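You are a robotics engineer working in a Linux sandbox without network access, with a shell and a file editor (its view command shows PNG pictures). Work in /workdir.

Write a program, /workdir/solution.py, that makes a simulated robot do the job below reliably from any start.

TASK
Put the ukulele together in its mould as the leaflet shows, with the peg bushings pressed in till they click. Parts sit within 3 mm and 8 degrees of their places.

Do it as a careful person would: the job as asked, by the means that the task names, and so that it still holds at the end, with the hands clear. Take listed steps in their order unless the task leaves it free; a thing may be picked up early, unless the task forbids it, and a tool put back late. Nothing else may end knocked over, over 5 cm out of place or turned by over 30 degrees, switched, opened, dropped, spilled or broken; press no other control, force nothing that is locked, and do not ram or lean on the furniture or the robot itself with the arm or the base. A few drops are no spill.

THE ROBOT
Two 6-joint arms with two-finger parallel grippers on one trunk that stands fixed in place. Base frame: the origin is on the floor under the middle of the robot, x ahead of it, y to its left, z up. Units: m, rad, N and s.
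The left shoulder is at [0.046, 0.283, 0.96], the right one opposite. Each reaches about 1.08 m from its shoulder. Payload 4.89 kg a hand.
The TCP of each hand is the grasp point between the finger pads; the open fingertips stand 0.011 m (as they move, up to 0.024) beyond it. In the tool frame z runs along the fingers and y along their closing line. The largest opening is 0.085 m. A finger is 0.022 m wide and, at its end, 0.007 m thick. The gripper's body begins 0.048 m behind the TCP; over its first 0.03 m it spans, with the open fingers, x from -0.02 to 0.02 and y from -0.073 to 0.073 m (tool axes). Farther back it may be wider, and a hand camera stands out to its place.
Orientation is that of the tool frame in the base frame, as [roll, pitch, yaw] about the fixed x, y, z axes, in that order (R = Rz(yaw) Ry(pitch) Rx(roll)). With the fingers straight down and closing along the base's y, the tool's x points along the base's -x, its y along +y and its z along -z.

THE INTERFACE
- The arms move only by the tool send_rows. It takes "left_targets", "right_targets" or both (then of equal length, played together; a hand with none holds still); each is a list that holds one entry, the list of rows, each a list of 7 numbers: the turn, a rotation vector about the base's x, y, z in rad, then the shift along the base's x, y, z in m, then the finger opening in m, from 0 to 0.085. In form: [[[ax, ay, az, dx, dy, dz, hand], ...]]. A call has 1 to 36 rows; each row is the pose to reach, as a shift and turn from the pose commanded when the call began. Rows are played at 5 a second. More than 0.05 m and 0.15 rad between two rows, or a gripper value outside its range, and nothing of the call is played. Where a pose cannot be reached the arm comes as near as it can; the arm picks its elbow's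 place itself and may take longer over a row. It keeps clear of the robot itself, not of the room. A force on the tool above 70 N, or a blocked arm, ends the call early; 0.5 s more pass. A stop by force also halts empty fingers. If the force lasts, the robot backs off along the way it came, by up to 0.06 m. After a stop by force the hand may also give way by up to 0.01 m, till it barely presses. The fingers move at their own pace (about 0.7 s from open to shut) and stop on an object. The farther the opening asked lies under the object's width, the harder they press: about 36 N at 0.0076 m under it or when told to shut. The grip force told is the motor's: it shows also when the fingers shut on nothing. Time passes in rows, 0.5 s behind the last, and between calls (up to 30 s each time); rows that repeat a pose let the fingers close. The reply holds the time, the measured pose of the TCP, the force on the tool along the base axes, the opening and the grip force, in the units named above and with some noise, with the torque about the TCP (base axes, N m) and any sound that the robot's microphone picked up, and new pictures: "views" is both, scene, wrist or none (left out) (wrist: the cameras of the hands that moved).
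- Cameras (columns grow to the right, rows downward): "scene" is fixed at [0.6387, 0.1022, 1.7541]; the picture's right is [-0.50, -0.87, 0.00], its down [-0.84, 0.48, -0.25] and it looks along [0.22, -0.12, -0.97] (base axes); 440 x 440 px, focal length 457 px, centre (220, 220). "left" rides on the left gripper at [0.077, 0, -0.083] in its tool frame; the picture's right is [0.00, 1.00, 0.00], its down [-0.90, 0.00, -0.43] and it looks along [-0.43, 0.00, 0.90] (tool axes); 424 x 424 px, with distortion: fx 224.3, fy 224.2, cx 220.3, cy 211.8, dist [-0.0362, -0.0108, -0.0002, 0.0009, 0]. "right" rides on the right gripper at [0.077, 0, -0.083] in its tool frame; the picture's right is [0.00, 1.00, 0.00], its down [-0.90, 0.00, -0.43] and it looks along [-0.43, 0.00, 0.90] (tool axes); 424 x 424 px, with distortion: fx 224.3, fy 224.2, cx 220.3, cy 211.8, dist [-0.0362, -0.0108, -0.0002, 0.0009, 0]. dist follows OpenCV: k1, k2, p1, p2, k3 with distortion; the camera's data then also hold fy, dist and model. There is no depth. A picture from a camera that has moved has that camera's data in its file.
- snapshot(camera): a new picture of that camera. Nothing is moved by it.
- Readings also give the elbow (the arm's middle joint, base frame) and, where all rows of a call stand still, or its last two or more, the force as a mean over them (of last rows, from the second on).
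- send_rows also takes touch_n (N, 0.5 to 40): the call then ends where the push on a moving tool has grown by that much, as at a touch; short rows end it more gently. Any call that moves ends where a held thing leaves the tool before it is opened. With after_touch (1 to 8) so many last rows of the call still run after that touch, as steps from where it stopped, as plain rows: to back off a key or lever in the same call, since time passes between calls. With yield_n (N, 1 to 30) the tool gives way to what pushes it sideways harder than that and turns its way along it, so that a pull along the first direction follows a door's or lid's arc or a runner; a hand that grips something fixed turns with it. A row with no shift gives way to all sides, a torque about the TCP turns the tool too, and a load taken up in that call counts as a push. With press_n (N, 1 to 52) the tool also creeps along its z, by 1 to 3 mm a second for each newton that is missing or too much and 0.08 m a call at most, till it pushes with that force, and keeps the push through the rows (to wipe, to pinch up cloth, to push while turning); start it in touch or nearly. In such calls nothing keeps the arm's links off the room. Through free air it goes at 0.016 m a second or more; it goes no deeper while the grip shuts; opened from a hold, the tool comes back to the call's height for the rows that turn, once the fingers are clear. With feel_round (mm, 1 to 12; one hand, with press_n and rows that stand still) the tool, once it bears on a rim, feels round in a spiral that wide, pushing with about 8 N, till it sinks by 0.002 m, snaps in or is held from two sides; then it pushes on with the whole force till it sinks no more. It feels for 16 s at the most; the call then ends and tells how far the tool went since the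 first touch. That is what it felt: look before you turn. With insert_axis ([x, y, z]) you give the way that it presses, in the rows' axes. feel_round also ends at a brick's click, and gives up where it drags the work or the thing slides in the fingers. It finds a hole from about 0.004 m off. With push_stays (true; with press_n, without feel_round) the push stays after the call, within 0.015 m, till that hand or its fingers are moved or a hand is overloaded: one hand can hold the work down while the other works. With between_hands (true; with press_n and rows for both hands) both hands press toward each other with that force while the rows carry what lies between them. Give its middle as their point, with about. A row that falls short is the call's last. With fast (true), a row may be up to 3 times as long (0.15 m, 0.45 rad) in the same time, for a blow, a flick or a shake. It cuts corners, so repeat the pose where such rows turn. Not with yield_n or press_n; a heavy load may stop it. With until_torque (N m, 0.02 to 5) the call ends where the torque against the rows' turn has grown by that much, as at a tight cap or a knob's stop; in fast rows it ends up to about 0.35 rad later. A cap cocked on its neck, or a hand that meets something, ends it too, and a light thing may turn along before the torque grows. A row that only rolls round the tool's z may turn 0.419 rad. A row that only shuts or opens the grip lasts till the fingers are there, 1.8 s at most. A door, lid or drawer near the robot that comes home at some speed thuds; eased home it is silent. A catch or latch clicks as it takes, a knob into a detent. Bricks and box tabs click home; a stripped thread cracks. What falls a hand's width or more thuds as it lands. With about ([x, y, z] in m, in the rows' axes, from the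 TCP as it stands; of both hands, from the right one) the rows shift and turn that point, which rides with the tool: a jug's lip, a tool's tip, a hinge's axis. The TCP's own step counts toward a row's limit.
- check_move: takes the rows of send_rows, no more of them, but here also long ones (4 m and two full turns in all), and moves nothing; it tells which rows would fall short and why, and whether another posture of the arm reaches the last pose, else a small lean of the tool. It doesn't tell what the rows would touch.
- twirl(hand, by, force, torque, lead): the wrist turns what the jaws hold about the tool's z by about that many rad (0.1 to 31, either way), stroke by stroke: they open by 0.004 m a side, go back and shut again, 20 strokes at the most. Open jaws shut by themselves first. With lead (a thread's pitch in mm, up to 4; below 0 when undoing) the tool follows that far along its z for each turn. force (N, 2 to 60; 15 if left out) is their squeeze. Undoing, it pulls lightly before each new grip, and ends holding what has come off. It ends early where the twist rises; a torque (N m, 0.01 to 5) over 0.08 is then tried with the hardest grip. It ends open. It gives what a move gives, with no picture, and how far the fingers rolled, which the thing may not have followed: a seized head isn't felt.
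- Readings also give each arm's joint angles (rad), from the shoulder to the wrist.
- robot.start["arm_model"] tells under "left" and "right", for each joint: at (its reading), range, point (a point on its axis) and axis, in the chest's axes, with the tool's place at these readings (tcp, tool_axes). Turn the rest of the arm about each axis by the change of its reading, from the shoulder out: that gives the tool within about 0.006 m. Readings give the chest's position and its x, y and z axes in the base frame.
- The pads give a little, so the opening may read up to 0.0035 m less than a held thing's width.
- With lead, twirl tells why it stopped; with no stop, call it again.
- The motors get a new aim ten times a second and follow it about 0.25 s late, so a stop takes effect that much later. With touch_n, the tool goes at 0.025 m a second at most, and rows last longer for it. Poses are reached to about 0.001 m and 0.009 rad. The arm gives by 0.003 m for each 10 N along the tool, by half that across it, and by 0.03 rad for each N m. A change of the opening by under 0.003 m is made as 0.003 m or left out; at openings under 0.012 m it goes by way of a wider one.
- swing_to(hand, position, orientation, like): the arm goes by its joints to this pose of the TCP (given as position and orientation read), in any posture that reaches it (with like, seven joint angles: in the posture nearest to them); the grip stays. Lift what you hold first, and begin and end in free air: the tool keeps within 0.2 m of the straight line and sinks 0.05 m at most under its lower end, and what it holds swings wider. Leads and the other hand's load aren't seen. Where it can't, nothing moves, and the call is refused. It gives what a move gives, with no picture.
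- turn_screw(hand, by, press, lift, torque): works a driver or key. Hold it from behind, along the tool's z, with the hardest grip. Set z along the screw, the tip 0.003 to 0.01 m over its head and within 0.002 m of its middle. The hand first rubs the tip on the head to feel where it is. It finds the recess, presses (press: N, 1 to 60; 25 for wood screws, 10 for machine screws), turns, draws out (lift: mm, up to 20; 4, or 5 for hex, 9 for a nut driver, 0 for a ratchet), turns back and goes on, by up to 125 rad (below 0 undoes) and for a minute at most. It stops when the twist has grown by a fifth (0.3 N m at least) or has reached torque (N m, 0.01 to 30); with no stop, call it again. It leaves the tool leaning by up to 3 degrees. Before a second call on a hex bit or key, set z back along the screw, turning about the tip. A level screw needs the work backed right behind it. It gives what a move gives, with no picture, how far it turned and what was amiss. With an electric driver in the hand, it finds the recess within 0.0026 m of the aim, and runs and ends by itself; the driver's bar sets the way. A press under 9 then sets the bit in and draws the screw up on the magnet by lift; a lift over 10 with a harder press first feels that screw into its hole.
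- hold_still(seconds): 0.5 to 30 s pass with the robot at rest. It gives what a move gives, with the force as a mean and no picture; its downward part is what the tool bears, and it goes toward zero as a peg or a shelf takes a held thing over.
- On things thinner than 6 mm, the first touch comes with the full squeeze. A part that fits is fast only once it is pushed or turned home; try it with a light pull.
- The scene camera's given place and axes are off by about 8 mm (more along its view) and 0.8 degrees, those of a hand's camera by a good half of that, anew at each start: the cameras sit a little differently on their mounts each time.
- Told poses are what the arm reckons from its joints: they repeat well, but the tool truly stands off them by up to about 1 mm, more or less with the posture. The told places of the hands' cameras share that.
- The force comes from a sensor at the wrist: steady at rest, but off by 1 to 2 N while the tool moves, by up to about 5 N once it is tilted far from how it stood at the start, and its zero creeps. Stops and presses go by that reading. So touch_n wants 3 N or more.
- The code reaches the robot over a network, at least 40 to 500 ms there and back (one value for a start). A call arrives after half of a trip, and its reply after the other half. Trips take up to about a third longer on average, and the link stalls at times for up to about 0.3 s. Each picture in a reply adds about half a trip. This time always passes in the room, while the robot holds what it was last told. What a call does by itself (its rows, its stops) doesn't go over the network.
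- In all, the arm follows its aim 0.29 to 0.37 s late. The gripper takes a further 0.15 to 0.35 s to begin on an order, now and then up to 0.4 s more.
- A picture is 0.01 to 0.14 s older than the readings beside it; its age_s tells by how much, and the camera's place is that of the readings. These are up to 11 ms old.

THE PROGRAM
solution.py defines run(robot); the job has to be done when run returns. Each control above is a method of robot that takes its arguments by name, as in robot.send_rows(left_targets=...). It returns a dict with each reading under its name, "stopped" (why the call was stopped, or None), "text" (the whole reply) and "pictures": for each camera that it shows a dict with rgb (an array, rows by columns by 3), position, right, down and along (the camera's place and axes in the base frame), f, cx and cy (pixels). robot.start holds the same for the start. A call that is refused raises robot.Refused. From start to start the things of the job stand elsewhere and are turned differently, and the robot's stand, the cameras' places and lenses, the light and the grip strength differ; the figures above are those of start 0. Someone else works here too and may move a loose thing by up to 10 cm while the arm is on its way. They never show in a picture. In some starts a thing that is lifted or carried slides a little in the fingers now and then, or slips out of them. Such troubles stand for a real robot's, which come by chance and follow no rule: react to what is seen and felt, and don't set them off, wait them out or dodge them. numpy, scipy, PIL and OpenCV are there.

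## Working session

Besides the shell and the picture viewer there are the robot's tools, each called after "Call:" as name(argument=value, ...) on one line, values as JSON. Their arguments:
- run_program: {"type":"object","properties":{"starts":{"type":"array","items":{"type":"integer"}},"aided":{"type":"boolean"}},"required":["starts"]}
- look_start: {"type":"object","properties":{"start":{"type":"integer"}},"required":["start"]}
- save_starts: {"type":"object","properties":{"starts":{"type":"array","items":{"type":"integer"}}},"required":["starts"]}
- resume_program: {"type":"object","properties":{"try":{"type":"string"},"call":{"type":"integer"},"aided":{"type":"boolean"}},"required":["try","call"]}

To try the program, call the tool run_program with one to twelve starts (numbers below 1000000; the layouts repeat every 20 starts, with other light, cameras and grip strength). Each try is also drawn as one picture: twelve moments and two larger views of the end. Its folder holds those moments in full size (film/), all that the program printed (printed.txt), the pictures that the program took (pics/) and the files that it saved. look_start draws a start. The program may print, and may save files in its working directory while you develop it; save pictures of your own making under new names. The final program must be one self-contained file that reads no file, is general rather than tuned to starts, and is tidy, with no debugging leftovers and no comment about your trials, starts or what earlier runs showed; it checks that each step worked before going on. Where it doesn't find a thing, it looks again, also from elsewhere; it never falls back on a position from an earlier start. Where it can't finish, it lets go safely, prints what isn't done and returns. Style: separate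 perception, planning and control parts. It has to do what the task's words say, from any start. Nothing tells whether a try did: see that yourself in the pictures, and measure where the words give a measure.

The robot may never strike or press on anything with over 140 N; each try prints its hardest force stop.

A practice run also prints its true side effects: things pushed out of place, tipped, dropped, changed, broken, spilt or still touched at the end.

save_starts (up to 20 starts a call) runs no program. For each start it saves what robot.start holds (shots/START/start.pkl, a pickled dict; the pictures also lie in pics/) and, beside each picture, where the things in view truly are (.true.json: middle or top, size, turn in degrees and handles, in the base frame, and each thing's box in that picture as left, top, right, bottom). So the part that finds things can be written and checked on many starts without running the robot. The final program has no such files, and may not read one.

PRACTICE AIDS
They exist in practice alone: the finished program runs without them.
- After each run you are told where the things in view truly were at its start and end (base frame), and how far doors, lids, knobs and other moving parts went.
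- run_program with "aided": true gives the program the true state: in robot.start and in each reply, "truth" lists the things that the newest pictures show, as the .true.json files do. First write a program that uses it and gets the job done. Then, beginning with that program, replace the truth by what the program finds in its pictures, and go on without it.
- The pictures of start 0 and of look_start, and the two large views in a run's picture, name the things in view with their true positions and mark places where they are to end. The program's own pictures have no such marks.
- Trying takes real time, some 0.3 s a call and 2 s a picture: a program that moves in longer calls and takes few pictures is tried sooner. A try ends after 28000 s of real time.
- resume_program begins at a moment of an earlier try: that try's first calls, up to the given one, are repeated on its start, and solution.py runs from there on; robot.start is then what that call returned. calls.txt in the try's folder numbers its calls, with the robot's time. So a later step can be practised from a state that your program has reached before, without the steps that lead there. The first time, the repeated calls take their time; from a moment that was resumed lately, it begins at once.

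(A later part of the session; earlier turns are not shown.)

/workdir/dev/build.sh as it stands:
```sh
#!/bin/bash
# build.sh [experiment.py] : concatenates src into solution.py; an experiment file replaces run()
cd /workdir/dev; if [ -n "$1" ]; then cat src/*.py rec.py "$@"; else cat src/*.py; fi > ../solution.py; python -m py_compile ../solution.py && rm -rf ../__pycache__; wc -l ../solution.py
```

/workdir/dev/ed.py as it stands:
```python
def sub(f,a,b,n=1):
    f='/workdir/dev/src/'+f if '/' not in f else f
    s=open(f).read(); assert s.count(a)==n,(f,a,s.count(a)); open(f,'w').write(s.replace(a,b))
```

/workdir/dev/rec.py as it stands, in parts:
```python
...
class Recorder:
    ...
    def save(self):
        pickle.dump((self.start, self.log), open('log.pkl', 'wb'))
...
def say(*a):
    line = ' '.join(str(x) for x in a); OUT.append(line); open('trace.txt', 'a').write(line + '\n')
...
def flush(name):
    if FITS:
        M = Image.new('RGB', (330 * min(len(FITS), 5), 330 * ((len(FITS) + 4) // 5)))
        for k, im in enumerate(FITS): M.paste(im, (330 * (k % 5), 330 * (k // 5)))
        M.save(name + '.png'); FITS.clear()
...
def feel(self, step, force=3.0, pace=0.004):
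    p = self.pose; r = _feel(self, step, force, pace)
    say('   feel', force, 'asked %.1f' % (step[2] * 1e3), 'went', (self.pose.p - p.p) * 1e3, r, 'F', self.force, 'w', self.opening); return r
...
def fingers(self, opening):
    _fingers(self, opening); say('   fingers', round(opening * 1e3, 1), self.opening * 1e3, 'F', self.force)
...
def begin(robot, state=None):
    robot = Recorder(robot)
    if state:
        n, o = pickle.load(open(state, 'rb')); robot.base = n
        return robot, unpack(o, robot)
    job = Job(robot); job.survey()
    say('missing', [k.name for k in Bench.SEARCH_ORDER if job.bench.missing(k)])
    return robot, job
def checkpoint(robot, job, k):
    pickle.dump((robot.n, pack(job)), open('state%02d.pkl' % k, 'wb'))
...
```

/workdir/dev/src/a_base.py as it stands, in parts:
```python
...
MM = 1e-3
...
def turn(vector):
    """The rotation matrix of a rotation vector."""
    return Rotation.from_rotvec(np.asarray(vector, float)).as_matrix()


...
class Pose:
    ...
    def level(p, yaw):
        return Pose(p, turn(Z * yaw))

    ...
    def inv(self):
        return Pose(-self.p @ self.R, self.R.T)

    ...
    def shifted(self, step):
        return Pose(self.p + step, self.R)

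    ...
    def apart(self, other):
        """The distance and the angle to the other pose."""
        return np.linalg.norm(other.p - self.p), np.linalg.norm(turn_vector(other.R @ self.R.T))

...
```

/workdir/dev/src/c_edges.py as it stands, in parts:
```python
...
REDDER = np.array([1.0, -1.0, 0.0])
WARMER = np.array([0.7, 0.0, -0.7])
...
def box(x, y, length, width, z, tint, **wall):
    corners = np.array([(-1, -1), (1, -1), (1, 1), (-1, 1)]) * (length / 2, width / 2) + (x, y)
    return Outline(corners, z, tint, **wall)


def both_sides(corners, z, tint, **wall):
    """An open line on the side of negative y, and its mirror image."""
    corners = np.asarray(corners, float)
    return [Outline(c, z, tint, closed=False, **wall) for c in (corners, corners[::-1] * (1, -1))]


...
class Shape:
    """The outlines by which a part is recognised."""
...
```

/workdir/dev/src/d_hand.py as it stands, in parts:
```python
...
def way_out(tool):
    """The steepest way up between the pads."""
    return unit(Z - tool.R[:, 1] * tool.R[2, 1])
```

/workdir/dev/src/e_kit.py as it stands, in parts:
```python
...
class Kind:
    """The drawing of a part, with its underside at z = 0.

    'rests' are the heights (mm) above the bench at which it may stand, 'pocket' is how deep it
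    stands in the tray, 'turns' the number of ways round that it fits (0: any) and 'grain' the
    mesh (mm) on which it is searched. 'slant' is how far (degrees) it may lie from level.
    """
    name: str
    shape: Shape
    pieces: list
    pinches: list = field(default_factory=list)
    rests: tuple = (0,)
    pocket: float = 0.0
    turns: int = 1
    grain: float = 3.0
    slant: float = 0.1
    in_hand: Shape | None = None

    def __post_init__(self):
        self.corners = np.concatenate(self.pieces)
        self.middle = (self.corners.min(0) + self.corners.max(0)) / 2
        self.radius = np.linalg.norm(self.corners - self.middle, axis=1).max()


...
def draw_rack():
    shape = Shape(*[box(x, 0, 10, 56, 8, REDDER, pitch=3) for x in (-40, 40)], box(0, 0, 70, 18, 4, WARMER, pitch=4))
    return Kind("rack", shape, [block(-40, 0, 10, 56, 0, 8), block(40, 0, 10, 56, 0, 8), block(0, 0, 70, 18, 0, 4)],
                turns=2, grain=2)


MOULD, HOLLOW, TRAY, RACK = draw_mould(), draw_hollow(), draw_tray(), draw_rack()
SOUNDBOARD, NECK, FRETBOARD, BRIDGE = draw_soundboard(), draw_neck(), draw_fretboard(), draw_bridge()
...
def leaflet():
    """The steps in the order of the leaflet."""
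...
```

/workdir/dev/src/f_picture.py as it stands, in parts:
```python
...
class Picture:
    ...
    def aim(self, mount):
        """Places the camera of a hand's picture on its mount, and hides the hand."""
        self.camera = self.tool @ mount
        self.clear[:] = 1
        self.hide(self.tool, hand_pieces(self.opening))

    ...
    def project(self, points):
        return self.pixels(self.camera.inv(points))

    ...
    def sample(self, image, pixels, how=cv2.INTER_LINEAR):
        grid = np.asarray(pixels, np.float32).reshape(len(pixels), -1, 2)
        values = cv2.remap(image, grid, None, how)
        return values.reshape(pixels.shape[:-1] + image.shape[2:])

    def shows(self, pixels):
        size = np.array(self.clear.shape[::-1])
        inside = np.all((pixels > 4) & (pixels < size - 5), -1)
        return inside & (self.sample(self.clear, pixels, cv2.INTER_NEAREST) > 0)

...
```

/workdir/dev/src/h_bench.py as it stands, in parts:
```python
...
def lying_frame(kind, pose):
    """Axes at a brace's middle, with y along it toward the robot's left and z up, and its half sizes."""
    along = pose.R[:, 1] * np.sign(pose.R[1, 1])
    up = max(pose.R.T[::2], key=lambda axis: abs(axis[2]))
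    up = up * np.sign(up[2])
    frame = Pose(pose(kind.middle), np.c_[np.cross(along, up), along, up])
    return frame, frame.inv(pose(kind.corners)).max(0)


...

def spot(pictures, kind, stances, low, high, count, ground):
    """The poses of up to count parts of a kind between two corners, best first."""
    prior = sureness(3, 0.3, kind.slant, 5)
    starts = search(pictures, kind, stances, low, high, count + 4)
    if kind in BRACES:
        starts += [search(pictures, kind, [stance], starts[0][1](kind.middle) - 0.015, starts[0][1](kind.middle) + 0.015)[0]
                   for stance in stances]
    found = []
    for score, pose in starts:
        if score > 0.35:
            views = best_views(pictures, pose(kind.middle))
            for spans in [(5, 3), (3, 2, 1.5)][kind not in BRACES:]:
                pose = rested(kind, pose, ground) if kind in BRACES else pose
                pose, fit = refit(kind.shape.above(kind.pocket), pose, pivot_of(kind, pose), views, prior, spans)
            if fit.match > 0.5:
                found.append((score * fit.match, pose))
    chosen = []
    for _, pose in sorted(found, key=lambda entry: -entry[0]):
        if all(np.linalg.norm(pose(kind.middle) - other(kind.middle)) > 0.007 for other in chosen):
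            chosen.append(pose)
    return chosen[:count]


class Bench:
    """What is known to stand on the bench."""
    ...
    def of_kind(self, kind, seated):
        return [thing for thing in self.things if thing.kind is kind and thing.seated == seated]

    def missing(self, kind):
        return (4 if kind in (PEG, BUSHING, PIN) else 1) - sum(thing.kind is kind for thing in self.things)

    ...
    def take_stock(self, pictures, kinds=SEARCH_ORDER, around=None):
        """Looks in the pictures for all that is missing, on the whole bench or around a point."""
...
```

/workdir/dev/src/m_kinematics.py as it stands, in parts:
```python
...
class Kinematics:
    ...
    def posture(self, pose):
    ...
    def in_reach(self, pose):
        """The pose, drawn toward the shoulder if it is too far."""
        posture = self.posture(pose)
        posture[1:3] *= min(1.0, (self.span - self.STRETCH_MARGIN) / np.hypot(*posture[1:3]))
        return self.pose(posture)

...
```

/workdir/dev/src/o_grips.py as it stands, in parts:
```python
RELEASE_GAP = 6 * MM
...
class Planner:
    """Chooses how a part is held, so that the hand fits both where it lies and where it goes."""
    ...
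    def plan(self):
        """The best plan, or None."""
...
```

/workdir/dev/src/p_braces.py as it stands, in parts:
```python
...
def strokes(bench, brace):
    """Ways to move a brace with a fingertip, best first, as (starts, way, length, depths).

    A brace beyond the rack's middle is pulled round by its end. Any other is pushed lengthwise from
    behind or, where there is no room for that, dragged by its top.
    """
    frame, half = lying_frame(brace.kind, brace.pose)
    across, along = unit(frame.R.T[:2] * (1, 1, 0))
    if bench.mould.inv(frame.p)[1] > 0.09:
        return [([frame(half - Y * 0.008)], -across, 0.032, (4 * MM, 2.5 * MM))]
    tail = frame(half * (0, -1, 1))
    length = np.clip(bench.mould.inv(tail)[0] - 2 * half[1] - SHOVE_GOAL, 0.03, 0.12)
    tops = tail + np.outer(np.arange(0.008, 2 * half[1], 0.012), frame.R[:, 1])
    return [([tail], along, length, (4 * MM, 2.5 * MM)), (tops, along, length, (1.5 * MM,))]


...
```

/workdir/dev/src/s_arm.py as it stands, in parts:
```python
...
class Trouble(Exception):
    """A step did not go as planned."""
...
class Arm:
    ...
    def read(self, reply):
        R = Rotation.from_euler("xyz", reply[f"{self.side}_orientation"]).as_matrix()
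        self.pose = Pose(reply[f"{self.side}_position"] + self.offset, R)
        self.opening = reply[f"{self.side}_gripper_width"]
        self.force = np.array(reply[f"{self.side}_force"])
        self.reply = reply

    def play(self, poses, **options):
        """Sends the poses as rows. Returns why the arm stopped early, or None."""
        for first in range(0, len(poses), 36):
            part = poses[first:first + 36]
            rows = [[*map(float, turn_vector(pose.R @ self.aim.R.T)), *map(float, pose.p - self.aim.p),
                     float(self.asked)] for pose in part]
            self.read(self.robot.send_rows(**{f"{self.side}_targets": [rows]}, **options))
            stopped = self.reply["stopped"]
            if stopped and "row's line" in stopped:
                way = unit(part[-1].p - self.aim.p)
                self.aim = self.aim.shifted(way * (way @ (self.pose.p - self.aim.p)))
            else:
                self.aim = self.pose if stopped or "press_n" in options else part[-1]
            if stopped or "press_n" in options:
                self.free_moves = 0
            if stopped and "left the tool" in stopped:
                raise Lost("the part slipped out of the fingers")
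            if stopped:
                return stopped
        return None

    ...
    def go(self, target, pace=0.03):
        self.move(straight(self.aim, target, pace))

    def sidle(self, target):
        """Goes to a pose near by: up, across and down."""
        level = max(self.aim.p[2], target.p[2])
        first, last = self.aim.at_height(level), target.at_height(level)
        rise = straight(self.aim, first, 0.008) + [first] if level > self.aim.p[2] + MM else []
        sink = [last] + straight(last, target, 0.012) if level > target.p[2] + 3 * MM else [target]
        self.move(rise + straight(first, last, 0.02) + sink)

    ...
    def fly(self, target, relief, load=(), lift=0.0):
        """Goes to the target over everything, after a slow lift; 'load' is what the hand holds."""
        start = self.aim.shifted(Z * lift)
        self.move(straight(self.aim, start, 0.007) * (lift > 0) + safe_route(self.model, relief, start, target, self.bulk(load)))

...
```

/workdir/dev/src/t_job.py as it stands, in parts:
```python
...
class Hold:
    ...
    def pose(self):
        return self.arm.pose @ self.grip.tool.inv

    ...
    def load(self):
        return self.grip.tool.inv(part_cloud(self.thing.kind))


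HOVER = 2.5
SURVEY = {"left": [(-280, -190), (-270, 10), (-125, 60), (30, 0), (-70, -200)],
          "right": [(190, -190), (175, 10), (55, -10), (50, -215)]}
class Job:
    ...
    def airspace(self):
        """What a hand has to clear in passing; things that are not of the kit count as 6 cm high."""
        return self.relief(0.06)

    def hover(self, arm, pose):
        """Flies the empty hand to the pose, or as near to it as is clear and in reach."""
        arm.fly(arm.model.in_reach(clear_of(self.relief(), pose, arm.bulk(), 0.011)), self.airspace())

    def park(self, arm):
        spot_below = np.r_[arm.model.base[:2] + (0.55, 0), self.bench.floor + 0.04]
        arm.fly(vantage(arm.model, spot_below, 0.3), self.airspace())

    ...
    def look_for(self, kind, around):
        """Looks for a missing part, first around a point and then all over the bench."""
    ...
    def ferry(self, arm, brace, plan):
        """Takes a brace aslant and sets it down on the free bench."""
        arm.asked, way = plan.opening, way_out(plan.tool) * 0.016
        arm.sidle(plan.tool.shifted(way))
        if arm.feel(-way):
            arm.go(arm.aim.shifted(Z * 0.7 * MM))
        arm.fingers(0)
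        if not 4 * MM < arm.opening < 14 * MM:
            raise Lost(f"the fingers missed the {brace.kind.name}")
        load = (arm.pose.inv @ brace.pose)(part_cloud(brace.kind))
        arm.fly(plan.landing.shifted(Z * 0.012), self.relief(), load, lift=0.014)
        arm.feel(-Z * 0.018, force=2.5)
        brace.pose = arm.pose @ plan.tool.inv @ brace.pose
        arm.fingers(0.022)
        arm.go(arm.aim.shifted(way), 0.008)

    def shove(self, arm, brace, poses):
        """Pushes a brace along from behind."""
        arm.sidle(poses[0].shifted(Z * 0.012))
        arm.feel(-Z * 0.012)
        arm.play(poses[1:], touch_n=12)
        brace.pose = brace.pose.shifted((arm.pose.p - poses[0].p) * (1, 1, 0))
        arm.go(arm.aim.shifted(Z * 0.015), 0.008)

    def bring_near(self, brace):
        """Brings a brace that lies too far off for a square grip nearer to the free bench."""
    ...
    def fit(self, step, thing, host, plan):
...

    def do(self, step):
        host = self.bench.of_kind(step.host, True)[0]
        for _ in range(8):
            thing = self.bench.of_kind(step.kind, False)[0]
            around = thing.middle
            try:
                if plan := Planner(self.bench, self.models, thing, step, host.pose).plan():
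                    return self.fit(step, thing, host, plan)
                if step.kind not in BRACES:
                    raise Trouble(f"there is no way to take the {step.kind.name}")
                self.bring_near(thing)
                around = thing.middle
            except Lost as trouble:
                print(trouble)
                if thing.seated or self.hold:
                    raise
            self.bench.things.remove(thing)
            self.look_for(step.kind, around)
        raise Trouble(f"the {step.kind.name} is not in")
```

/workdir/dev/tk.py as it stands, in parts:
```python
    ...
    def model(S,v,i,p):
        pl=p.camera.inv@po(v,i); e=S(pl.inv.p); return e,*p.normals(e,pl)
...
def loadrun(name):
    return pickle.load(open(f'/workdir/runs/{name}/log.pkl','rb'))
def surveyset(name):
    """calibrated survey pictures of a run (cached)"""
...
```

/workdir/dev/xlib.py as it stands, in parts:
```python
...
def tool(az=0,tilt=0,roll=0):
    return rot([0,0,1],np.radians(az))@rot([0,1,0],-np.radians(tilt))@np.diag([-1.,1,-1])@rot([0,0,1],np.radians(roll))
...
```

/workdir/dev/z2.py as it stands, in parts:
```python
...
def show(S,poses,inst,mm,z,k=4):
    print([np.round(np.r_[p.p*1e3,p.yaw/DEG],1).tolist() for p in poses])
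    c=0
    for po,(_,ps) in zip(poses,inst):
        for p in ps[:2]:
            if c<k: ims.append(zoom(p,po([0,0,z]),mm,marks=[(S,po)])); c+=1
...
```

```bash
cd /workdir/dev; python - <<'E'
from ed import sub
sub('s_arm.py','''            stopped = self.reply["stopped"]
''','''            stopped = self.reply["stopped"]
            if not stopped and "out of reach" in self.reply["text"] and self.pose.apart(part[-1])[0] > 3 * MM:
                stopped = "the arm fell short"
''')
sub('e_kit.py','''    shape = Shape(*[box(x, 0, 10, 56, 8, REDDER, pitch=3) for x in (-40, 40)], box(0, 0, 70, 18, 4, WARMER, pitch=4))
''','''    shape = Shape(*[box(x, 0, 10, 56, 8, REDDER, pitch=3) for x in (-40, 40)],
                  *both_sides([(-33, -9), (33, -9)], 4, WARMER, pitch=4))
''')
sub('e_kit.py','''                turns=2, grain=2)


MOULD''','''                turns=2, grain=2, likeness=0.3)


MOULD''')
sub('e_kit.py','''    slant: float = 0.1
''','''    slant: float = 0.1
    likeness: float = 0.5
''')
sub('e_kit.py',"""'slant' is how far (degrees) it may lie from level.
""","""'slant' is how far (degrees) it may lie from level,
    and 'likeness' the share of its edges that has to show.
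""")
sub('h_bench.py','''    along = pose.R[:, 1] * np.sign(pose.R[1, 1])
''','''    along = pose.R[:, 1] * np.sign(pose.R[:, 1] @ (-0.4, 1, 0))
''')
sub('h_bench.py','''def spot(pictures''','''def evenness(picture, kind, pose):
    """Near 1 if a brace's top has one colour from end to end, and that colour ends with it."""
    frame, half = lying_frame(kind, pose)
    marks = np.r_[np.linspace(-1, 1, 30) * (half[1] - 2.5 * MM), np.array([-1, 1]) * (half[1] + 4 * MM)]
    pixels = picture.project(frame(np.outer(marks, Y) + half * Z))
    colours, shown = picture.sample(picture.log, pixels), picture.shows(pixels)
    if shown[:30].sum() < 10:
        return 0.3
    change = colours - np.median(colours[:30][shown[:30]], axis=0)
    alike = (np.ptp(change, axis=1) < 0.12) & (np.abs(change.mean(1)) < 0.25)
    return alike[:30][shown[:30]].mean() ** 3 * 0.6 ** np.sum(alike[30:] | ~shown[30:])


def spot(pictures''')
sub('h_bench.py','''            if fit.match > 0.5:
                found.append((score * fit.match, pose))''','''            if fit.match > kind.likeness and fit.seen > 15:
                even = max(evenness(view, kind, pose) for view in views) if kind in BRACES else 1
                found.append((score * fit.match * even, pose))''')
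sub('t_job.py','(-270, 10), (-125, 60), (30, 0)','(-290, 10), (-190, 85), (-80, 85), (30, 0)')
sub('t_job.py','''    def park(self, arm):''','''    def approach(self, arm, pose):
        """Brings the empty hand to a pose near by, over everything if it has to turn."""
        if abs(arm.model.posture(pose)[5] - arm.model.posture(arm.aim)[5]) > 0.15:
            self.hover(arm, pose)
        arm.sidle(pose)

    def park(self, arm):''')
sub('t_job.py','''        arm.sidle(plan.tool.shifted(way))''','''        self.approach(arm, plan.tool.shifted(way))''')
sub('t_job.py','''        arm.sidle(poses[0].shifted(Z * 0.012))''','''        self.approach(arm, poses[0].shifted(Z * 0.012))''')
sub('p_braces.py','''    if bench.mould.inv(frame.p)[1] > 0.09:
        return [([frame(half - Y * 0.008)], -across, 0.032, (4 * MM, 2.5 * MM))]
    tail =''','''    tail =''')
sub('p_braces.py','''    return [([tail], along, length, (4 * MM, 2.5 * MM)), (tops, along, length, (1.5 * MM,))]''','''    pull = ([frame(half - Y * 0.008)], -across, 0.032, (4 * MM, 2.5 * MM))
    push = ([tail], along, length, (4 * MM, 2.5 * MM))
    return [pull if bench.mould.inv(frame.p)[1] > 0.09 else push, (tops, along, length, (1.5 * MM,))]''')
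E
cat > c2.py <<'E'
from tk import *
import json
def truth(s):
    out=[]
    for f in glob.glob(f'/workdir/shots/{s%20}/pics/*.true.json'): out+=json.load(open(f))['things']
    return out
for n in sys.argv[1:]:
    start,log=loadrun(n); NL=int(os.environ.get('NL',5)); P,m=surveyset(n); nl=sum(1 for a,k,r in log if a=='snapshot' and k['camera']=='left'); P=P[:NL]+P[nl:nl+4]
    b=Bench(m); b.take_stock(P); T=truth(int(n.split('start')[1])); row=n+' missing %s'%[k.name for k in Bench.SEARCH_ORDER if b.missing(k)]
    for t in b.things:
        if t.kind in BRACES:
            c=[x['centre'] for x in T if x['name']==t.kind.name][0]; row+=' %s %s'%(t.kind.name,((t.middle-c)*1e3).round(1))
    print(row)
E
python c2.py 036_start21 036_start27 036_start36 036_start31 036_start34 036_start39 2>&1 | grep missing
```

```text
036_start21 missing [] long brace [ 1.8  1.1 -1.1] short brace [ 1.2  1.1 -0.4]
036_start27 missing [] long brace [-0.6  2.5 -2.6] short brace [-0.9  1.8 -0.7]
036_start36 missing [] long brace [-0.8 -0.7 -0.3] short brace [-1.3 -0.8 -0.1]
036_start31 missing ['peg bushing'] long brace [ 1.   0.5 -1.3] short brace [ 0.2  0.9 -0.5]
036_start34 missing [] long brace [-1.  -0.6 -0.8] short brace [-0.8  0.1  0.3]
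036_start39 missing [] long brace [ 1.   0.1 -0.3] short brace [ 0.2 -0.1  0.7]
```

View /workdir/runs/036_start39/film.png

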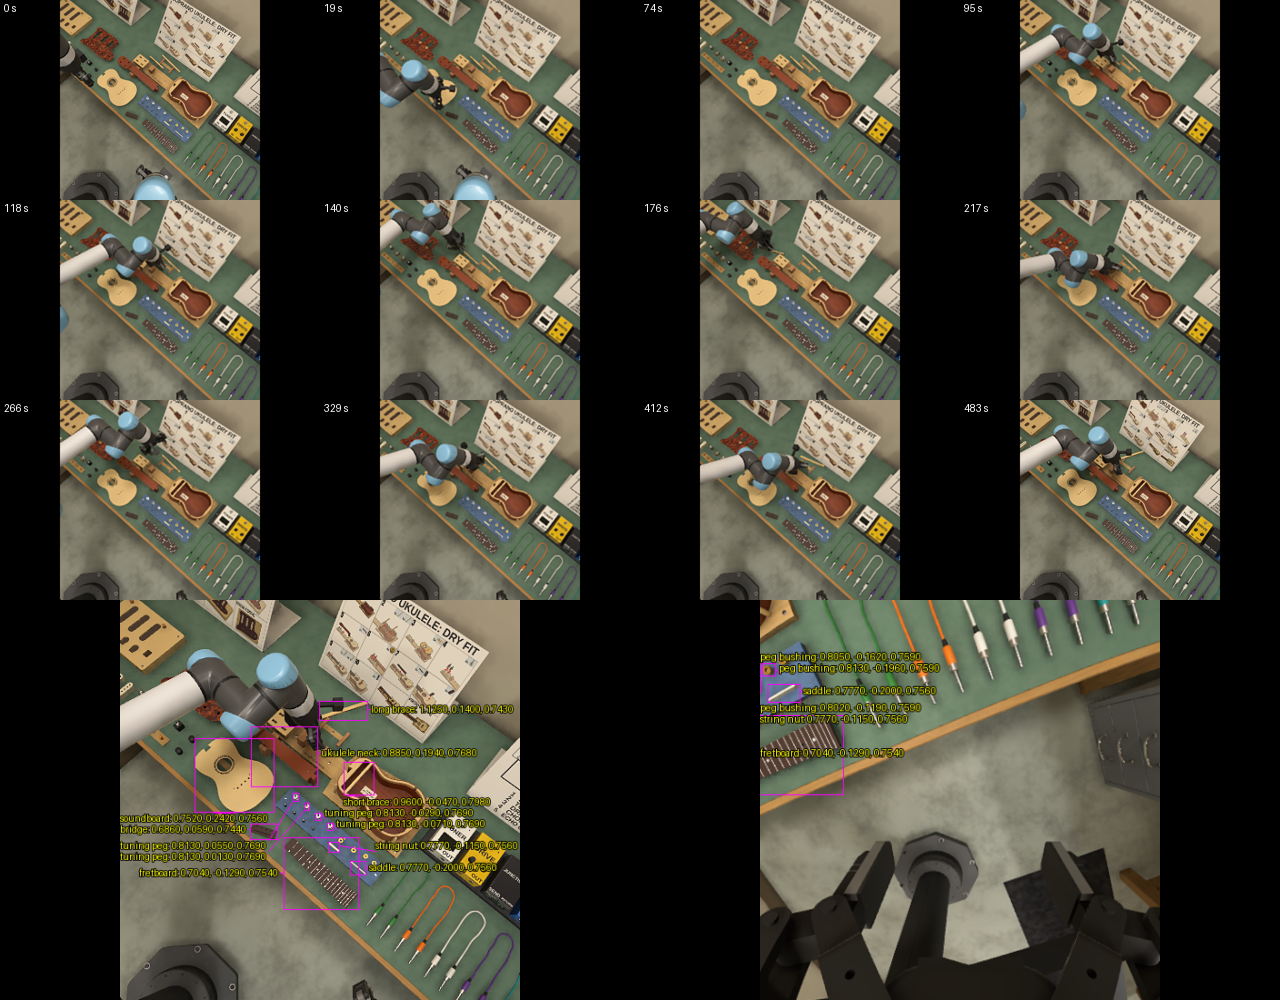

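```bash
cd /workdir/dev; python - <<'E'
from ed import sub
s=open('src/t_job.py').read()
i=s.index('    def do(self, step):')
s=s[:i]+'''    # ---- a whole step

    def loose(self, kind):
        """A loose part of this kind, which is looked for if none is known."""
        if not self.bench.of_kind(kind, False):
            self.look_for(kind, self.bench.mould.p)
        for thing in self.bench.of_kind(kind, False):
            return thing
        raise Trouble(f"no {kind.name} is to be found")

    def look_again(self, thing, around):
        self.bench.things.remove(thing)
        self.look_for(thing.kind, around)

    def let_go(self, thing):
        """Sets down what is held where it came from, and lifts the hand clear. Returns where the part may be."""
        arm, around = self.arms[self.working], thing.middle
        if self.hold:
            around = self.hold.pose(thing.kind.middle)
            arm = self.hold.arm
            arm.fingers(0)
            if arm.opening > 1.2 * MM and "the held thing left" not in arm.reply["text"]:
                arm.fly(arm.model.in_reach(thing.pose.shifted(Z * 0.02) @ self.hold.grip.tool), self.airspace(), self.hold.load, lift=0.014)
                arm.feel(-Z * 0.03)
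                around = thing.middle
            self.hold = None
        arm.fingers(max(arm.opening + RELEASE_GAP, 0.012))
        arm.go(arm.aim.shifted(way_out(arm.aim) * 0.025), 0.008)
        return around

    def do(self, step):
        """Seats one part. Whenever something goes wrong, it lets go, looks again and starts afresh."""
        host, mishaps = self.bench.of_kind(step.host, True)[0], 0
        for _ in range(20):
            thing = self.loose(step.kind)
            try:
                if plan := Planner(self.bench, self.models, thing, step, host.pose).plan():
                    return self.fit(step, thing, host, plan)
                if step.kind not in BRACES:
                    raise Trouble(f"there is no way to take the {step.kind.name}")
                self.bring_near(thing)
                around = thing.middle
            except Trouble as trouble:
                print(f"{step.kind.name}: {trouble}")
                around, mishaps = self.let_go(thing), mishaps + 1
                if mishaps == 5:
                    break
            self.look_again(thing, around)
        raise Trouble(f"the {step.kind.name} could not be put in")
'''
open('src/t_job.py','w').write(s)
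E
cat > x3.py <<'E'
STATE = None; FIRST = 0; LAST = 20
_print = print
def print(*a):
    say('PRINT', *a); _print(*a)
def run(robot):
    try:
        robot, job = begin(robot, STATE)
        for k, step in list(enumerate(leaflet()))[FIRST:LAST]:
            checkpoint(robot, job, k); say('STEP', k, step.kind.name, 'call', robot.n, 't', robot.t)
            try:
                job.do(step)
            except Trouble as e:
                print('TROUBLE', k, e)
                if job.hold or k in (2, 7, 13): break
            finally:
                flush('fit%02d' % k)
        job.park(job.arms[job.working])
    except Exception:
        say('CRASH', traceback.format_exc()); _print(traceback.format_exc()[-500:])
    robot.save()
E
./build.sh x3.py
```

```text
2223 ../solution.py
```

Call:
run_program(starts=[102,103,104,105,106,108,110,115])

```text
start 102: the program ran to its end; ended at 547 s after 200 calls; force stops 0; side effects: none; picture: runs/037_start102/film.png
truly, at the start (base frame, m): short brace middle [1.008, 0.144, 0.746], turned -3.0 degrees; long brace middle [1.072, 0.089, 0.754], turned 8.0 degrees; soundboard middle [0.752, 0.24, 0.756], turned -94.0 degrees; ukulele neck middle [0.885, 0.194, 0.768], turned -90.0 degrees; fretboard middle [0.703, -0.128, 0.754], turned -87.0 degrees; bridge middle [0.702, 0.05, 0.744], turned -17.0 degrees; tuning peg middle [0.813, 0.055, 0.769], turned -90.0 degrees; tuning peg middle [0.813, 0.013, 0.769], turned -90.0 degrees; tuning peg middle [0.813, -0.029, 0.769], turned -90.0 degrees; tuning peg middle [0.813, -0.071, 0.769], turned -90.0 degrees; string nut middle [0.777, -0.115, 0.756], turned 0.0 degrees; saddle middle [0.777, -0.2, 0.756], turned 0.0 degrees; peg bushing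 middle [0.806, -0.11, 0.759], turned -84.0 degrees; peg bushing middle [0.806, -0.157, 0.759], turned -111.0 degrees; peg bushing middle [0.804, -0.231, 0.759], turned -97.0 degrees; green plug middle [0.715, -0.308, 0.746], turned 90.0 degrees
truly, at the end (base frame, m): soundboard middle [0.959, -0.125, 0.808], turned -90.0 degrees; ukulele neck middle [0.885, 0.194, 0.768], turned -90.0 degrees; fretboard middle [0.703, -0.128, 0.754], turned -87.0 degrees; bridge middle [0.702, 0.05, 0.744], turned -17.0 degrees; tuning peg middle [0.813, 0.055, 0.769], turned -90.0 degrees; bridge pin middle [0.777, 0.06, 0.759], turned -90.0 degrees; tuning peg middle [0.813, 0.013, 0.769], turned -90.0 degrees; bridge pin middle [0.777, 0.026, 0.759], turned -90.0 degrees; tuning peg middle [0.813, -0.029, 0.769], turned -90.0 degrees; bridge pin middle [0.777, -0.008, 0.759], turned -90.0 degrees; tuning peg middle [0.813, -0.071, 0.769], turned -90.0 degrees; bridge pin middle [0.777, -0.042, 0.759], turned -90.0 degrees; string nut middle [0.777, -0.115, 0.756], turned 0.0 degrees; saddle middle [0.777, -0.2, 0.756], turned 0.0 degrees; peg bushing middle [0.806, -0.11, 0.759], turned -84.0 degrees; peg bushing middle [0.806, -0.157, 0.759], turned -111.0 degrees
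soundboard: the arm fell short
TROUBLE 2 no soundboard is to be found

start 103: the program ran to its end; ended at 376 s after 166 calls; force stops 0; side effects: none; picture: runs/037_start103/film.png
truly, at the start (base frame, m): short brace middle [1.012, 0.14, 0.746], turned 1.0 degrees; long brace middle [1.062, 0.135, 0.754], turned 4.0 degrees; soundboard middle [0.757, 0.241, 0.756], turned -90.0 degrees; ukulele neck middle [0.885, 0.194, 0.768], turned -90.0 degrees; fretboard middle [0.699, -0.13, 0.754], turned -97.0 degrees; bridge middle [0.685, 0.058, 0.744], turned -15.0 degrees; tuning peg middle [0.813, 0.055, 0.769], turned -90.0 degrees; tuning peg middle [0.813, 0.013, 0.769], turned -90.0 degrees; tuning peg middle [0.813, -0.029, 0.769], turned -90.0 degrees; tuning peg middle [0.813, -0.071, 0.769], turned -90.0 degrees; string nut middle [0.777, -0.115, 0.756], turned 0.0 degrees; saddle middle [0.777, -0.2, 0.756], turned 0.0 degrees; peg bushing middle [0.812, -0.11, 0.759], turned -96.0 degrees; peg bushing middle [0.805, -0.157, 0.759], turned -82.0 degrees; peg bushing middle [0.805, -0.195, 0.759], turned -103.0 degrees; peg bushing middle [0.813, -0.231, 0.759], turned -90.0 degrees
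truly, at the end (base frame, m): soundboard middle [0.959, -0.125, 0.808], turned -90.0 degrees; ukulele neck middle [0.885, 0.194, 0.768], turned -90.0 degrees; fretboard middle [0.699, -0.13, 0.754], turned -97.0 degrees; bridge middle [0.685, 0.058, 0.744], turned -15.0 degrees; tuning peg middle [0.813, 0.055, 0.769], turned -90.0 degrees; bridge pin middle [0.777, 0.06, 0.759], turned -90.0 degrees; tuning peg middle [0.813, 0.013, 0.769], turned -90.0 degrees; bridge pin middle [0.777, 0.026, 0.759], turned -90.0 degrees; tuning peg middle [0.813, -0.029, 0.769], turned -90.0 degrees; bridge pin middle [0.777, -0.008, 0.759], turned -90.0 degrees; tuning peg middle [0.813, -0.071, 0.769], turned -90.0 degrees; bridge pin middle [0.777, -0.042, 0.759], turned -90.0 degrees; string nut middle [0.777, -0.115, 0.756], turned 0.0 degrees; saddle middle [0.777, -0.2, 0.756], turned 0.0 degrees; peg bushing middle [0.812, -0.11, 0.759], turned -96.0 degrees; peg bushing middle [0.805, -0.157, 0.759], turned -82.0 degrees
soundboard: the arm fell short
TROUBLE 2 no soundboard is to be found

start 104: the program ran to its end; ended at 748 s after 286 calls; force stops 0; side effects: none; picture: runs/037_start104/film.png
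truly, at the start (base frame, m): short brace middle [1.009, 0.115, 0.746], turned -3.0 degrees; long brace middle [1.065, 0.115, 0.754], turned 0.0 degrees; soundboard middle [0.757, 0.241, 0.756], turned -90.0 degrees; ukulele neck middle [0.885, 0.194, 0.768], turned -90.0 degrees; fretboard middle [0.701, -0.131, 0.754], turned -90.0 degrees; bridge middle [0.712, 0.068, 0.744], turned 31.0 degrees; tuning peg middle [0.813, 0.055, 0.769], turned -90.0 degrees; bridge pin middle [0.777, 0.06, 0.759], turned -90.0 degrees; tuning peg middle [0.813, 0.013, 0.769], turned -90.0 degrees; bridge pin middle [0.777, 0.026, 0.759], turned -90.0 degrees; tuning peg middle [0.813, -0.029, 0.769], turned -90.0 degrees; tuning peg middle [0.813, -0.071, 0.769], turned -90.0 degrees; string nut middle [0.777, -0.115, 0.756], turned 0.0 degrees; saddle middle [0.777, -0.2, 0.756], turned 0.0 degrees; peg bushing middle [0.813, -0.11, 0.759], turned -98.0 degrees; peg bushing middle [0.812, -0.223, 0.759], turned -87.0 degrees
truly, at the end (base frame, m): soundboard middle [0.96, -0.124, 0.808], turned -91.0 degrees; ukulele neck middle [0.885, 0.194, 0.768], turned -90.0 degrees; fretboard middle [0.701, -0.131, 0.754], turned -90.0 degrees; bridge middle [0.712, 0.068, 0.744], turned 31.0 degrees; tuning peg middle [0.813, 0.055, 0.769], turned -90.0 degrees; bridge pin middle [0.777, 0.06, 0.759], turned -90.0 degrees; tuning peg middle [0.813, 0.013, 0.769], turned -90.0 degrees; bridge pin middle [0.777, 0.026, 0.759], turned -90.0 degrees; tuning peg middle [0.813, -0.029, 0.769], turned -90.0 degrees; bridge pin middle [0.777, -0.008, 0.759], turned -90.0 degrees; tuning peg middle [0.813, -0.071, 0.769], turned -90.0 degrees; bridge pin middle [0.777, -0.042, 0.759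], turned -90.0 degrees; string nut middle [0.777, -0.115, 0.756], turned 0.0 degrees; saddle middle [0.777, -0.2, 0.756], turned 0.0 degrees; peg bushing middle [0.813, -0.11, 0.759], turned -98.0 degrees; peg bushing middle [0.808, -0.154, 0.759], turned -71.0 degrees
short brace: the fingers missed the short brace
soundboard: the arm fell short
TROUBLE 2 no soundboard is to be found

start 105: the program ran to its end; ended at 416 s after 197 calls; force stops 0; side effects: none; picture: runs/037_start105/film.png
truly, at the start (base frame, m): short brace middle [1.012, 0.125, 0.746], turned -3.0 degrees; long brace middle [1.062, 0.136, 0.754], turned -1.0 degrees; soundboard middle [0.757, 0.241, 0.756], turned -90.0 degrees; ukulele neck middle [0.885, 0.194, 0.768], turned -90.0 degrees; fretboard middle [0.701, -0.131, 0.754], turned -90.0 degrees; bridge middle [0.733, 0.066, 0.744], turned -20.0 degrees; tuning peg middle [0.813, 0.055, 0.769], turned -90.0 degrees; bridge pin middle [0.777, 0.06, 0.759], turned -90.0 degrees; tuning peg middle [0.813, 0.013, 0.769], turned -90.0 degrees; bridge pin middle [0.777, 0.026, 0.759], turned -90.0 degrees; tuning peg middle [0.813, -0.029, 0.769], turned -90.0 degrees; bridge pin middle [0.777, -0.008, 0.759], turned -90.0 degrees; tuning peg middle [0.813, -0.071, 0.769], turned -90.0 degrees; bridge pin middle [0.777, -0.042, 0.759], turned -90.0 degrees; string nut middle [0.777, -0.115, 0.756], turned 0.0 degrees; saddle middle [0.777, -0.2, 0.756], turned 0.0 degrees
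truly, at the end (base frame, m): soundboard middle [0.96, -0.124, 0.808], turned -90.0 degrees; ukulele neck middle [0.885, 0.194, 0.768], turned -90.0 degrees; fretboard middle [0.701, -0.131, 0.754], turned -90.0 degrees; bridge middle [0.733, 0.066, 0.744], turned -20.0 degrees; tuning peg middle [0.813, 0.055, 0.769], turned -90.0 degrees; bridge pin middle [0.777, 0.06, 0.759], turned -90.0 degrees; tuning peg middle [0.813, 0.013, 0.769], turned -90.0 degrees; bridge pin middle [0.777, 0.026, 0.759], turned -90.0 degrees; tuning peg middle [0.813, -0.029, 0.769], turned -90.0 degrees; bridge pin middle [0.777, -0.008, 0.759], turned -90.0 degrees; tuning peg middle [0.813, -0.071, 0.769], turned -90.0 degrees; bridge pin middle [0.777, -0.042, 0.759], turned -90.0 degrees; string nut middle [0.777, -0.115, 0.756], turned 0.0 degrees; saddle middle [0.777, -0.2, 0.756], turned 0.0 degrees; peg bushing middle [0.813, -0.113, 0.759], turned -83.0 degrees; peg bushing middle [0.802, -0.166, 0.759], turned -93.0 degrees
long brace: the part slipped out of the fingers
soundboard: the part slipped out of the fingers
soundboard: the arm fell short
TROUBLE 2 no soundboard is to be found

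start 106: the program ran to its end; ended at 469 s after 196 calls; force stops 0; side effects: none; picture: runs/037_start106/film.png
truly, at the start (base frame, m): short brace middle [1.007, 0.163, 0.746], turned -7.0 degrees; long brace middle [1.068, 0.146, 0.754], turned 1.0 degrees; soundboard middle [0.757, 0.241, 0.756], turned -90.0 degrees; ukulele neck middle [0.885, 0.194, 0.768], turned -90.0 degrees; fretboard middle [0.701, -0.131, 0.754], turned -90.0 degrees; bridge middle [0.683, 0.065, 0.744], turned 5.0 degrees; tuning peg middle [0.813, 0.055, 0.769], turned -90.0 degrees; tuning peg middle [0.813, 0.013, 0.769], turned -90.0 degrees; tuning peg middle [0.813, -0.029, 0.769], turned -90.0 degrees; tuning peg middle [0.813, -0.071, 0.769], turned -90.0 degrees; string nut middle [0.777, -0.115, 0.756], turned 0.0 degrees; saddle middle [0.777, -0.2, 0.756], turned 0.0 degrees; peg bushing middle [0.812, -0.13, 0.759], turned -78.0 degrees; peg bushing middle [0.813, -0.159, 0.759], turned -90.0 degrees; peg bushing middle [0.813, -0.195, 0.759], turned -90.0 degrees; peg bushing middle [0.8, -0.229, 0.759], turned -91.0 degrees
truly, at the end (base frame, m): soundboard middle [0.96, -0.124, 0.808], turned -90.0 degrees; ukulele neck middle [0.885, 0.194, 0.768], turned -90.0 degrees; fretboard middle [0.701, -0.131, 0.754], turned -90.0 degrees; bridge middle [0.683, 0.065, 0.744], turned 5.0 degrees; tuning peg middle [0.813, 0.055, 0.769], turned -90.0 degrees; bridge pin middle [0.777, 0.06, 0.759], turned -90.0 degrees; tuning peg middle [0.813, 0.013, 0.769], turned -90.0 degrees; bridge pin middle [0.777, 0.026, 0.759], turned -90.0 degrees; tuning peg middle [0.813, -0.029, 0.769], turned -90.0 degrees; bridge pin middle [0.777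, -0.008, 0.759], turned -90.0 degrees; tuning peg middle [0.813, -0.071, 0.769], turned -90.0 degrees; bridge pin middle [0.777, -0.042, 0.759], turned -90.0 degrees; string nut middle [0.777, -0.115, 0.756], turned 0.0 degrees; saddle middle [0.777, -0.2, 0.756], turned 0.0 degrees; peg bushing middle [0.812, -0.13, 0.759], turned -78.0 degrees; peg bushing middle [0.813, -0.159, 0.759], turned -90.0 degrees
long brace: the fingers missed the long brace
long brace: the arm fell short
soundboard: the arm fell short
TROUBLE 2 no soundboard is to be found

start 108: the program ran to its end; ended at 527 s after 228 calls; force stops 0; side effects: none; picture: runs/037_start108/film.png
truly, at the start (base frame, m): short brace middle [1.019, 0.176, 0.746], turned -16.0 degrees; long brace middle [1.071, 0.113, 0.754], turned 9.0 degrees; soundboard middle [0.757, 0.241, 0.756], turned -90.0 degrees; ukulele neck middle [0.885, 0.194, 0.768], turned -90.0 degrees; fretboard middle [0.701, -0.131, 0.754], turned -90.0 degrees; bridge middle [0.724, 0.039, 0.744], turned 2.0 degrees; tuning peg middle [0.813, 0.055, 0.769], turned -90.0 degrees; bridge pin middle [0.777, 0.06, 0.759], turned -90.0 degrees; tuning peg middle [0.813, 0.013, 0.769], turned -90.0 degrees; tuning peg middle [0.813, -0.029, 0.769], turned -90.0 degrees; tuning peg middle [0.813, -0.071, 0.769], turned -90.0 degrees; string nut middle [0.777, -0.115, 0.756], turned 0.0 degrees; saddle middle [0.777, -0.2, 0.756], turned 0.0 degrees; peg bushing middle [0.814, -0.188, 0.759], turned -87.0 degrees; peg bushing middle [0.803, -0.228, 0.759], turned -86.0 degrees; green plug middle [0.716, -0.308, 0.746], turned 90.0 degrees
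truly, at the end (base frame, m): soundboard middle [0.961, -0.124, 0.808], turned -89.0 degrees; ukulele neck middle [0.885, 0.194, 0.768], turned -90.0 degrees; fretboard middle [0.701, -0.131, 0.754], turned -90.0 degrees; bridge middle [0.724, 0.039, 0.744], turned 2.0 degrees; tuning peg middle [0.813, 0.055, 0.769], turned -90.0 degrees; bridge pin middle [0.777, 0.06, 0.759], turned -90.0 degrees; tuning peg middle [0.813, 0.013, 0.769], turned -90.0 degrees; bridge pin middle [0.777, 0.026, 0.759], turned -90.0 degrees; tuning peg middle [0.813, -0.029, 0.769], turned -90.0 degrees; bridge pin middle [0.777, -0.008, 0.759], turned -90.0 degrees; tuning peg middle [0.813, -0.071, 0.769], turned -90.0 degrees; bridge pin middle [0.777, -0.042, 0.759], turned -90.0 degrees; string nut middle [0.777, -0.115, 0.756], turned 0.0 degrees; saddle middle [0.777, -0.2, 0.756], turned 0.0 degrees; peg bushing middle [0.816, -0.116, 0.759], turned -100.0 degrees; peg bushing middle [0.817, -0.154, 0.759], turned -84.0 degrees
soundboard: the arm fell short
TROUBLE 2 no soundboard is to be found

start 110: the program ran to its end; ended at 406 s after 186 calls; force stops 0; side effects: none; picture: runs/037_start110/film.png
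truly, at the start (base frame, m): short brace middle [1.006, 0.14, 0.746], turned 5.0 degrees; long brace middle [1.059, 0.092, 0.754], turned 2.0 degrees; soundboard middle [0.757, 0.241, 0.756], turned -90.0 degrees; ukulele neck middle [0.885, 0.194, 0.768], turned -90.0 degrees; fretboard middle [0.711, -0.128, 0.754], turned -95.0 degrees; bridge middle [0.725, 0.062, 0.744], turned 0.0 degrees; tuning peg middle [0.813, 0.055, 0.769], turned -90.0 degrees; bridge pin middle [0.777, 0.06, 0.759], turned -90.0 degrees; tuning peg middle [0.813, 0.013, 0.769], turned -90.0 degrees; bridge pin middle [0.777, 0.026, 0.759], turned -90.0 degrees; tuning peg middle [0.813, -0.029, 0.769], turned -90.0 degrees; bridge pin middle [0.777, -0.008, 0.759], turned -90.0 degrees; tuning peg middle [0.813, -0.071, 0.769], turned -90.0 degrees; bridge pin middle [0.777, -0.042, 0.759], turned -90.0 degrees; string nut middle [0.777, -0.115, 0.756], turned 0.0 degrees; saddle middle [0.777, -0.2, 0.756], turned 0.0 degrees
truly, at the end (base frame, m): soundboard middle [0.961, -0.125, 0.813], turned -90.0 degrees; ukulele neck middle [0.885, 0.194, 0.768], turned -90.0 degrees; fretboard middle [0.711, -0.128, 0.754], turned -95.0 degrees; bridge middle [0.725, 0.062, 0.744], turned 0.0 degrees; tuning peg middle [0.813, 0.055, 0.769], turned -90.0 degrees; bridge pin middle [0.777, 0.06, 0.759], turned -90.0 degrees; tuning peg middle [0.813, 0.013, 0.769], turned -90.0 degrees; bridge pin middle [0.777, 0.026, 0.759], turned -90.0 degrees; tuning peg middle [0.813, -0.029, 0.769], turned -90.0 degrees; bridge pin middle [0.777, -0.008, 0.759], turned -90.0 degrees; tuning peg middle [0.813, -0.071, 0.769], turned -90.0 degrees; bridge pin middle [0.777, -0.042, 0.759], turned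 -90.0 degrees; string nut middle [0.777, -0.115, 0.756], turned 0.0 degrees; saddle middle [0.777, -0.2, 0.756], turned 0.0 degrees; peg bushing middle [0.822, -0.123, 0.759], turned -89.0 degrees; peg bushing middle [0.818, -0.164, 0.759], turned -76.0 degrees
soundboard: the arm fell short
TROUBLE 2 no soundboard is to be found

start 115: the program ran to its end; ended at 476 s after 177 calls; force stops 0; side effects: none; picture: runs/037_start115/film.png
truly, at the start (base frame, m): short brace middle [1.006, 0.116, 0.746], turned 0.0 degrees; long brace middle [1.063, 0.099, 0.754], turned 2.0 degrees; soundboard middle [0.757, 0.241, 0.756], turned -90.0 degrees; ukulele neck middle [0.885, 0.194, 0.768], turned -90.0 degrees; fretboard middle [0.701, -0.131, 0.754], turned -90.0 degrees; bridge middle [0.723, 0.043, 0.744], turned -1.0 degrees; tuning peg middle [0.813, 0.055, 0.769], turned -90.0 degrees; tuning peg middle [0.813, 0.013, 0.769], turned -90.0 degrees; tuning peg middle [0.813, -0.029, 0.769], turned -90.0 degrees; tuning peg middle [0.813, -0.071, 0.769], turned -90.0 degrees; string nut middle [0.777, -0.115, 0.756], turned 0.0 degrees; saddle middle [0.777, -0.2, 0.756], turned 0.0 degrees; peg bushing middle [0.815, -0.102, 0.759], turned -100.0 degrees; green plug middle [0.715, -0.308, 0.746], turned 90.0 degrees; green plug middle [0.715, -0.352, 0.746], turned 90.0 degrees; orange plug middle [0.715, -0.398, 0.746], turned 90.0 degrees
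truly, at the end (base frame, m): soundboard middle [0.96, -0.126, 0.808], turned -90.0 degrees; ukulele neck middle [0.885, 0.194, 0.768], turned -90.0 degrees; fretboard middle [0.701, -0.131, 0.754], turned -90.0 degrees; bridge middle [0.723, 0.043, 0.744], turned -1.0 degrees; tuning peg middle [0.813, 0.055, 0.769], turned -90.0 degrees; bridge pin middle [0.777, 0.06, 0.759], turned -90.0 degrees; tuning peg middle [0.813, 0.013, 0.769], turned -90.0 degrees; bridge pin middle [0.777, 0.026, 0.759], turned -90.0 degrees; tuning peg middle [0.813, -0.029, 0.769], turned -90.0 degrees; bridge pin middle [0.777, -0.008, 0.759], turned -90.0 degrees; tuning peg middle [0.813, -0.071, 0.769], turned -90.0 degrees; bridge pin middle [0.777, -0.042, 0.759], turned -90.0 degrees; string nut middle [0.777, -0.115, 0.756], turned 0.0 degrees; saddle middle [0.777, -0.2, 0.756], turned 0.0 degrees; peg bushing middle [0.815, -0.102, 0.759], turned -100.0 degrees; peg bushing middle [0.823, -0.145, 0.759], turned -88.0 degrees
soundboard: the arm fell short
TROUBLE 2 no soundboard is to be found
```

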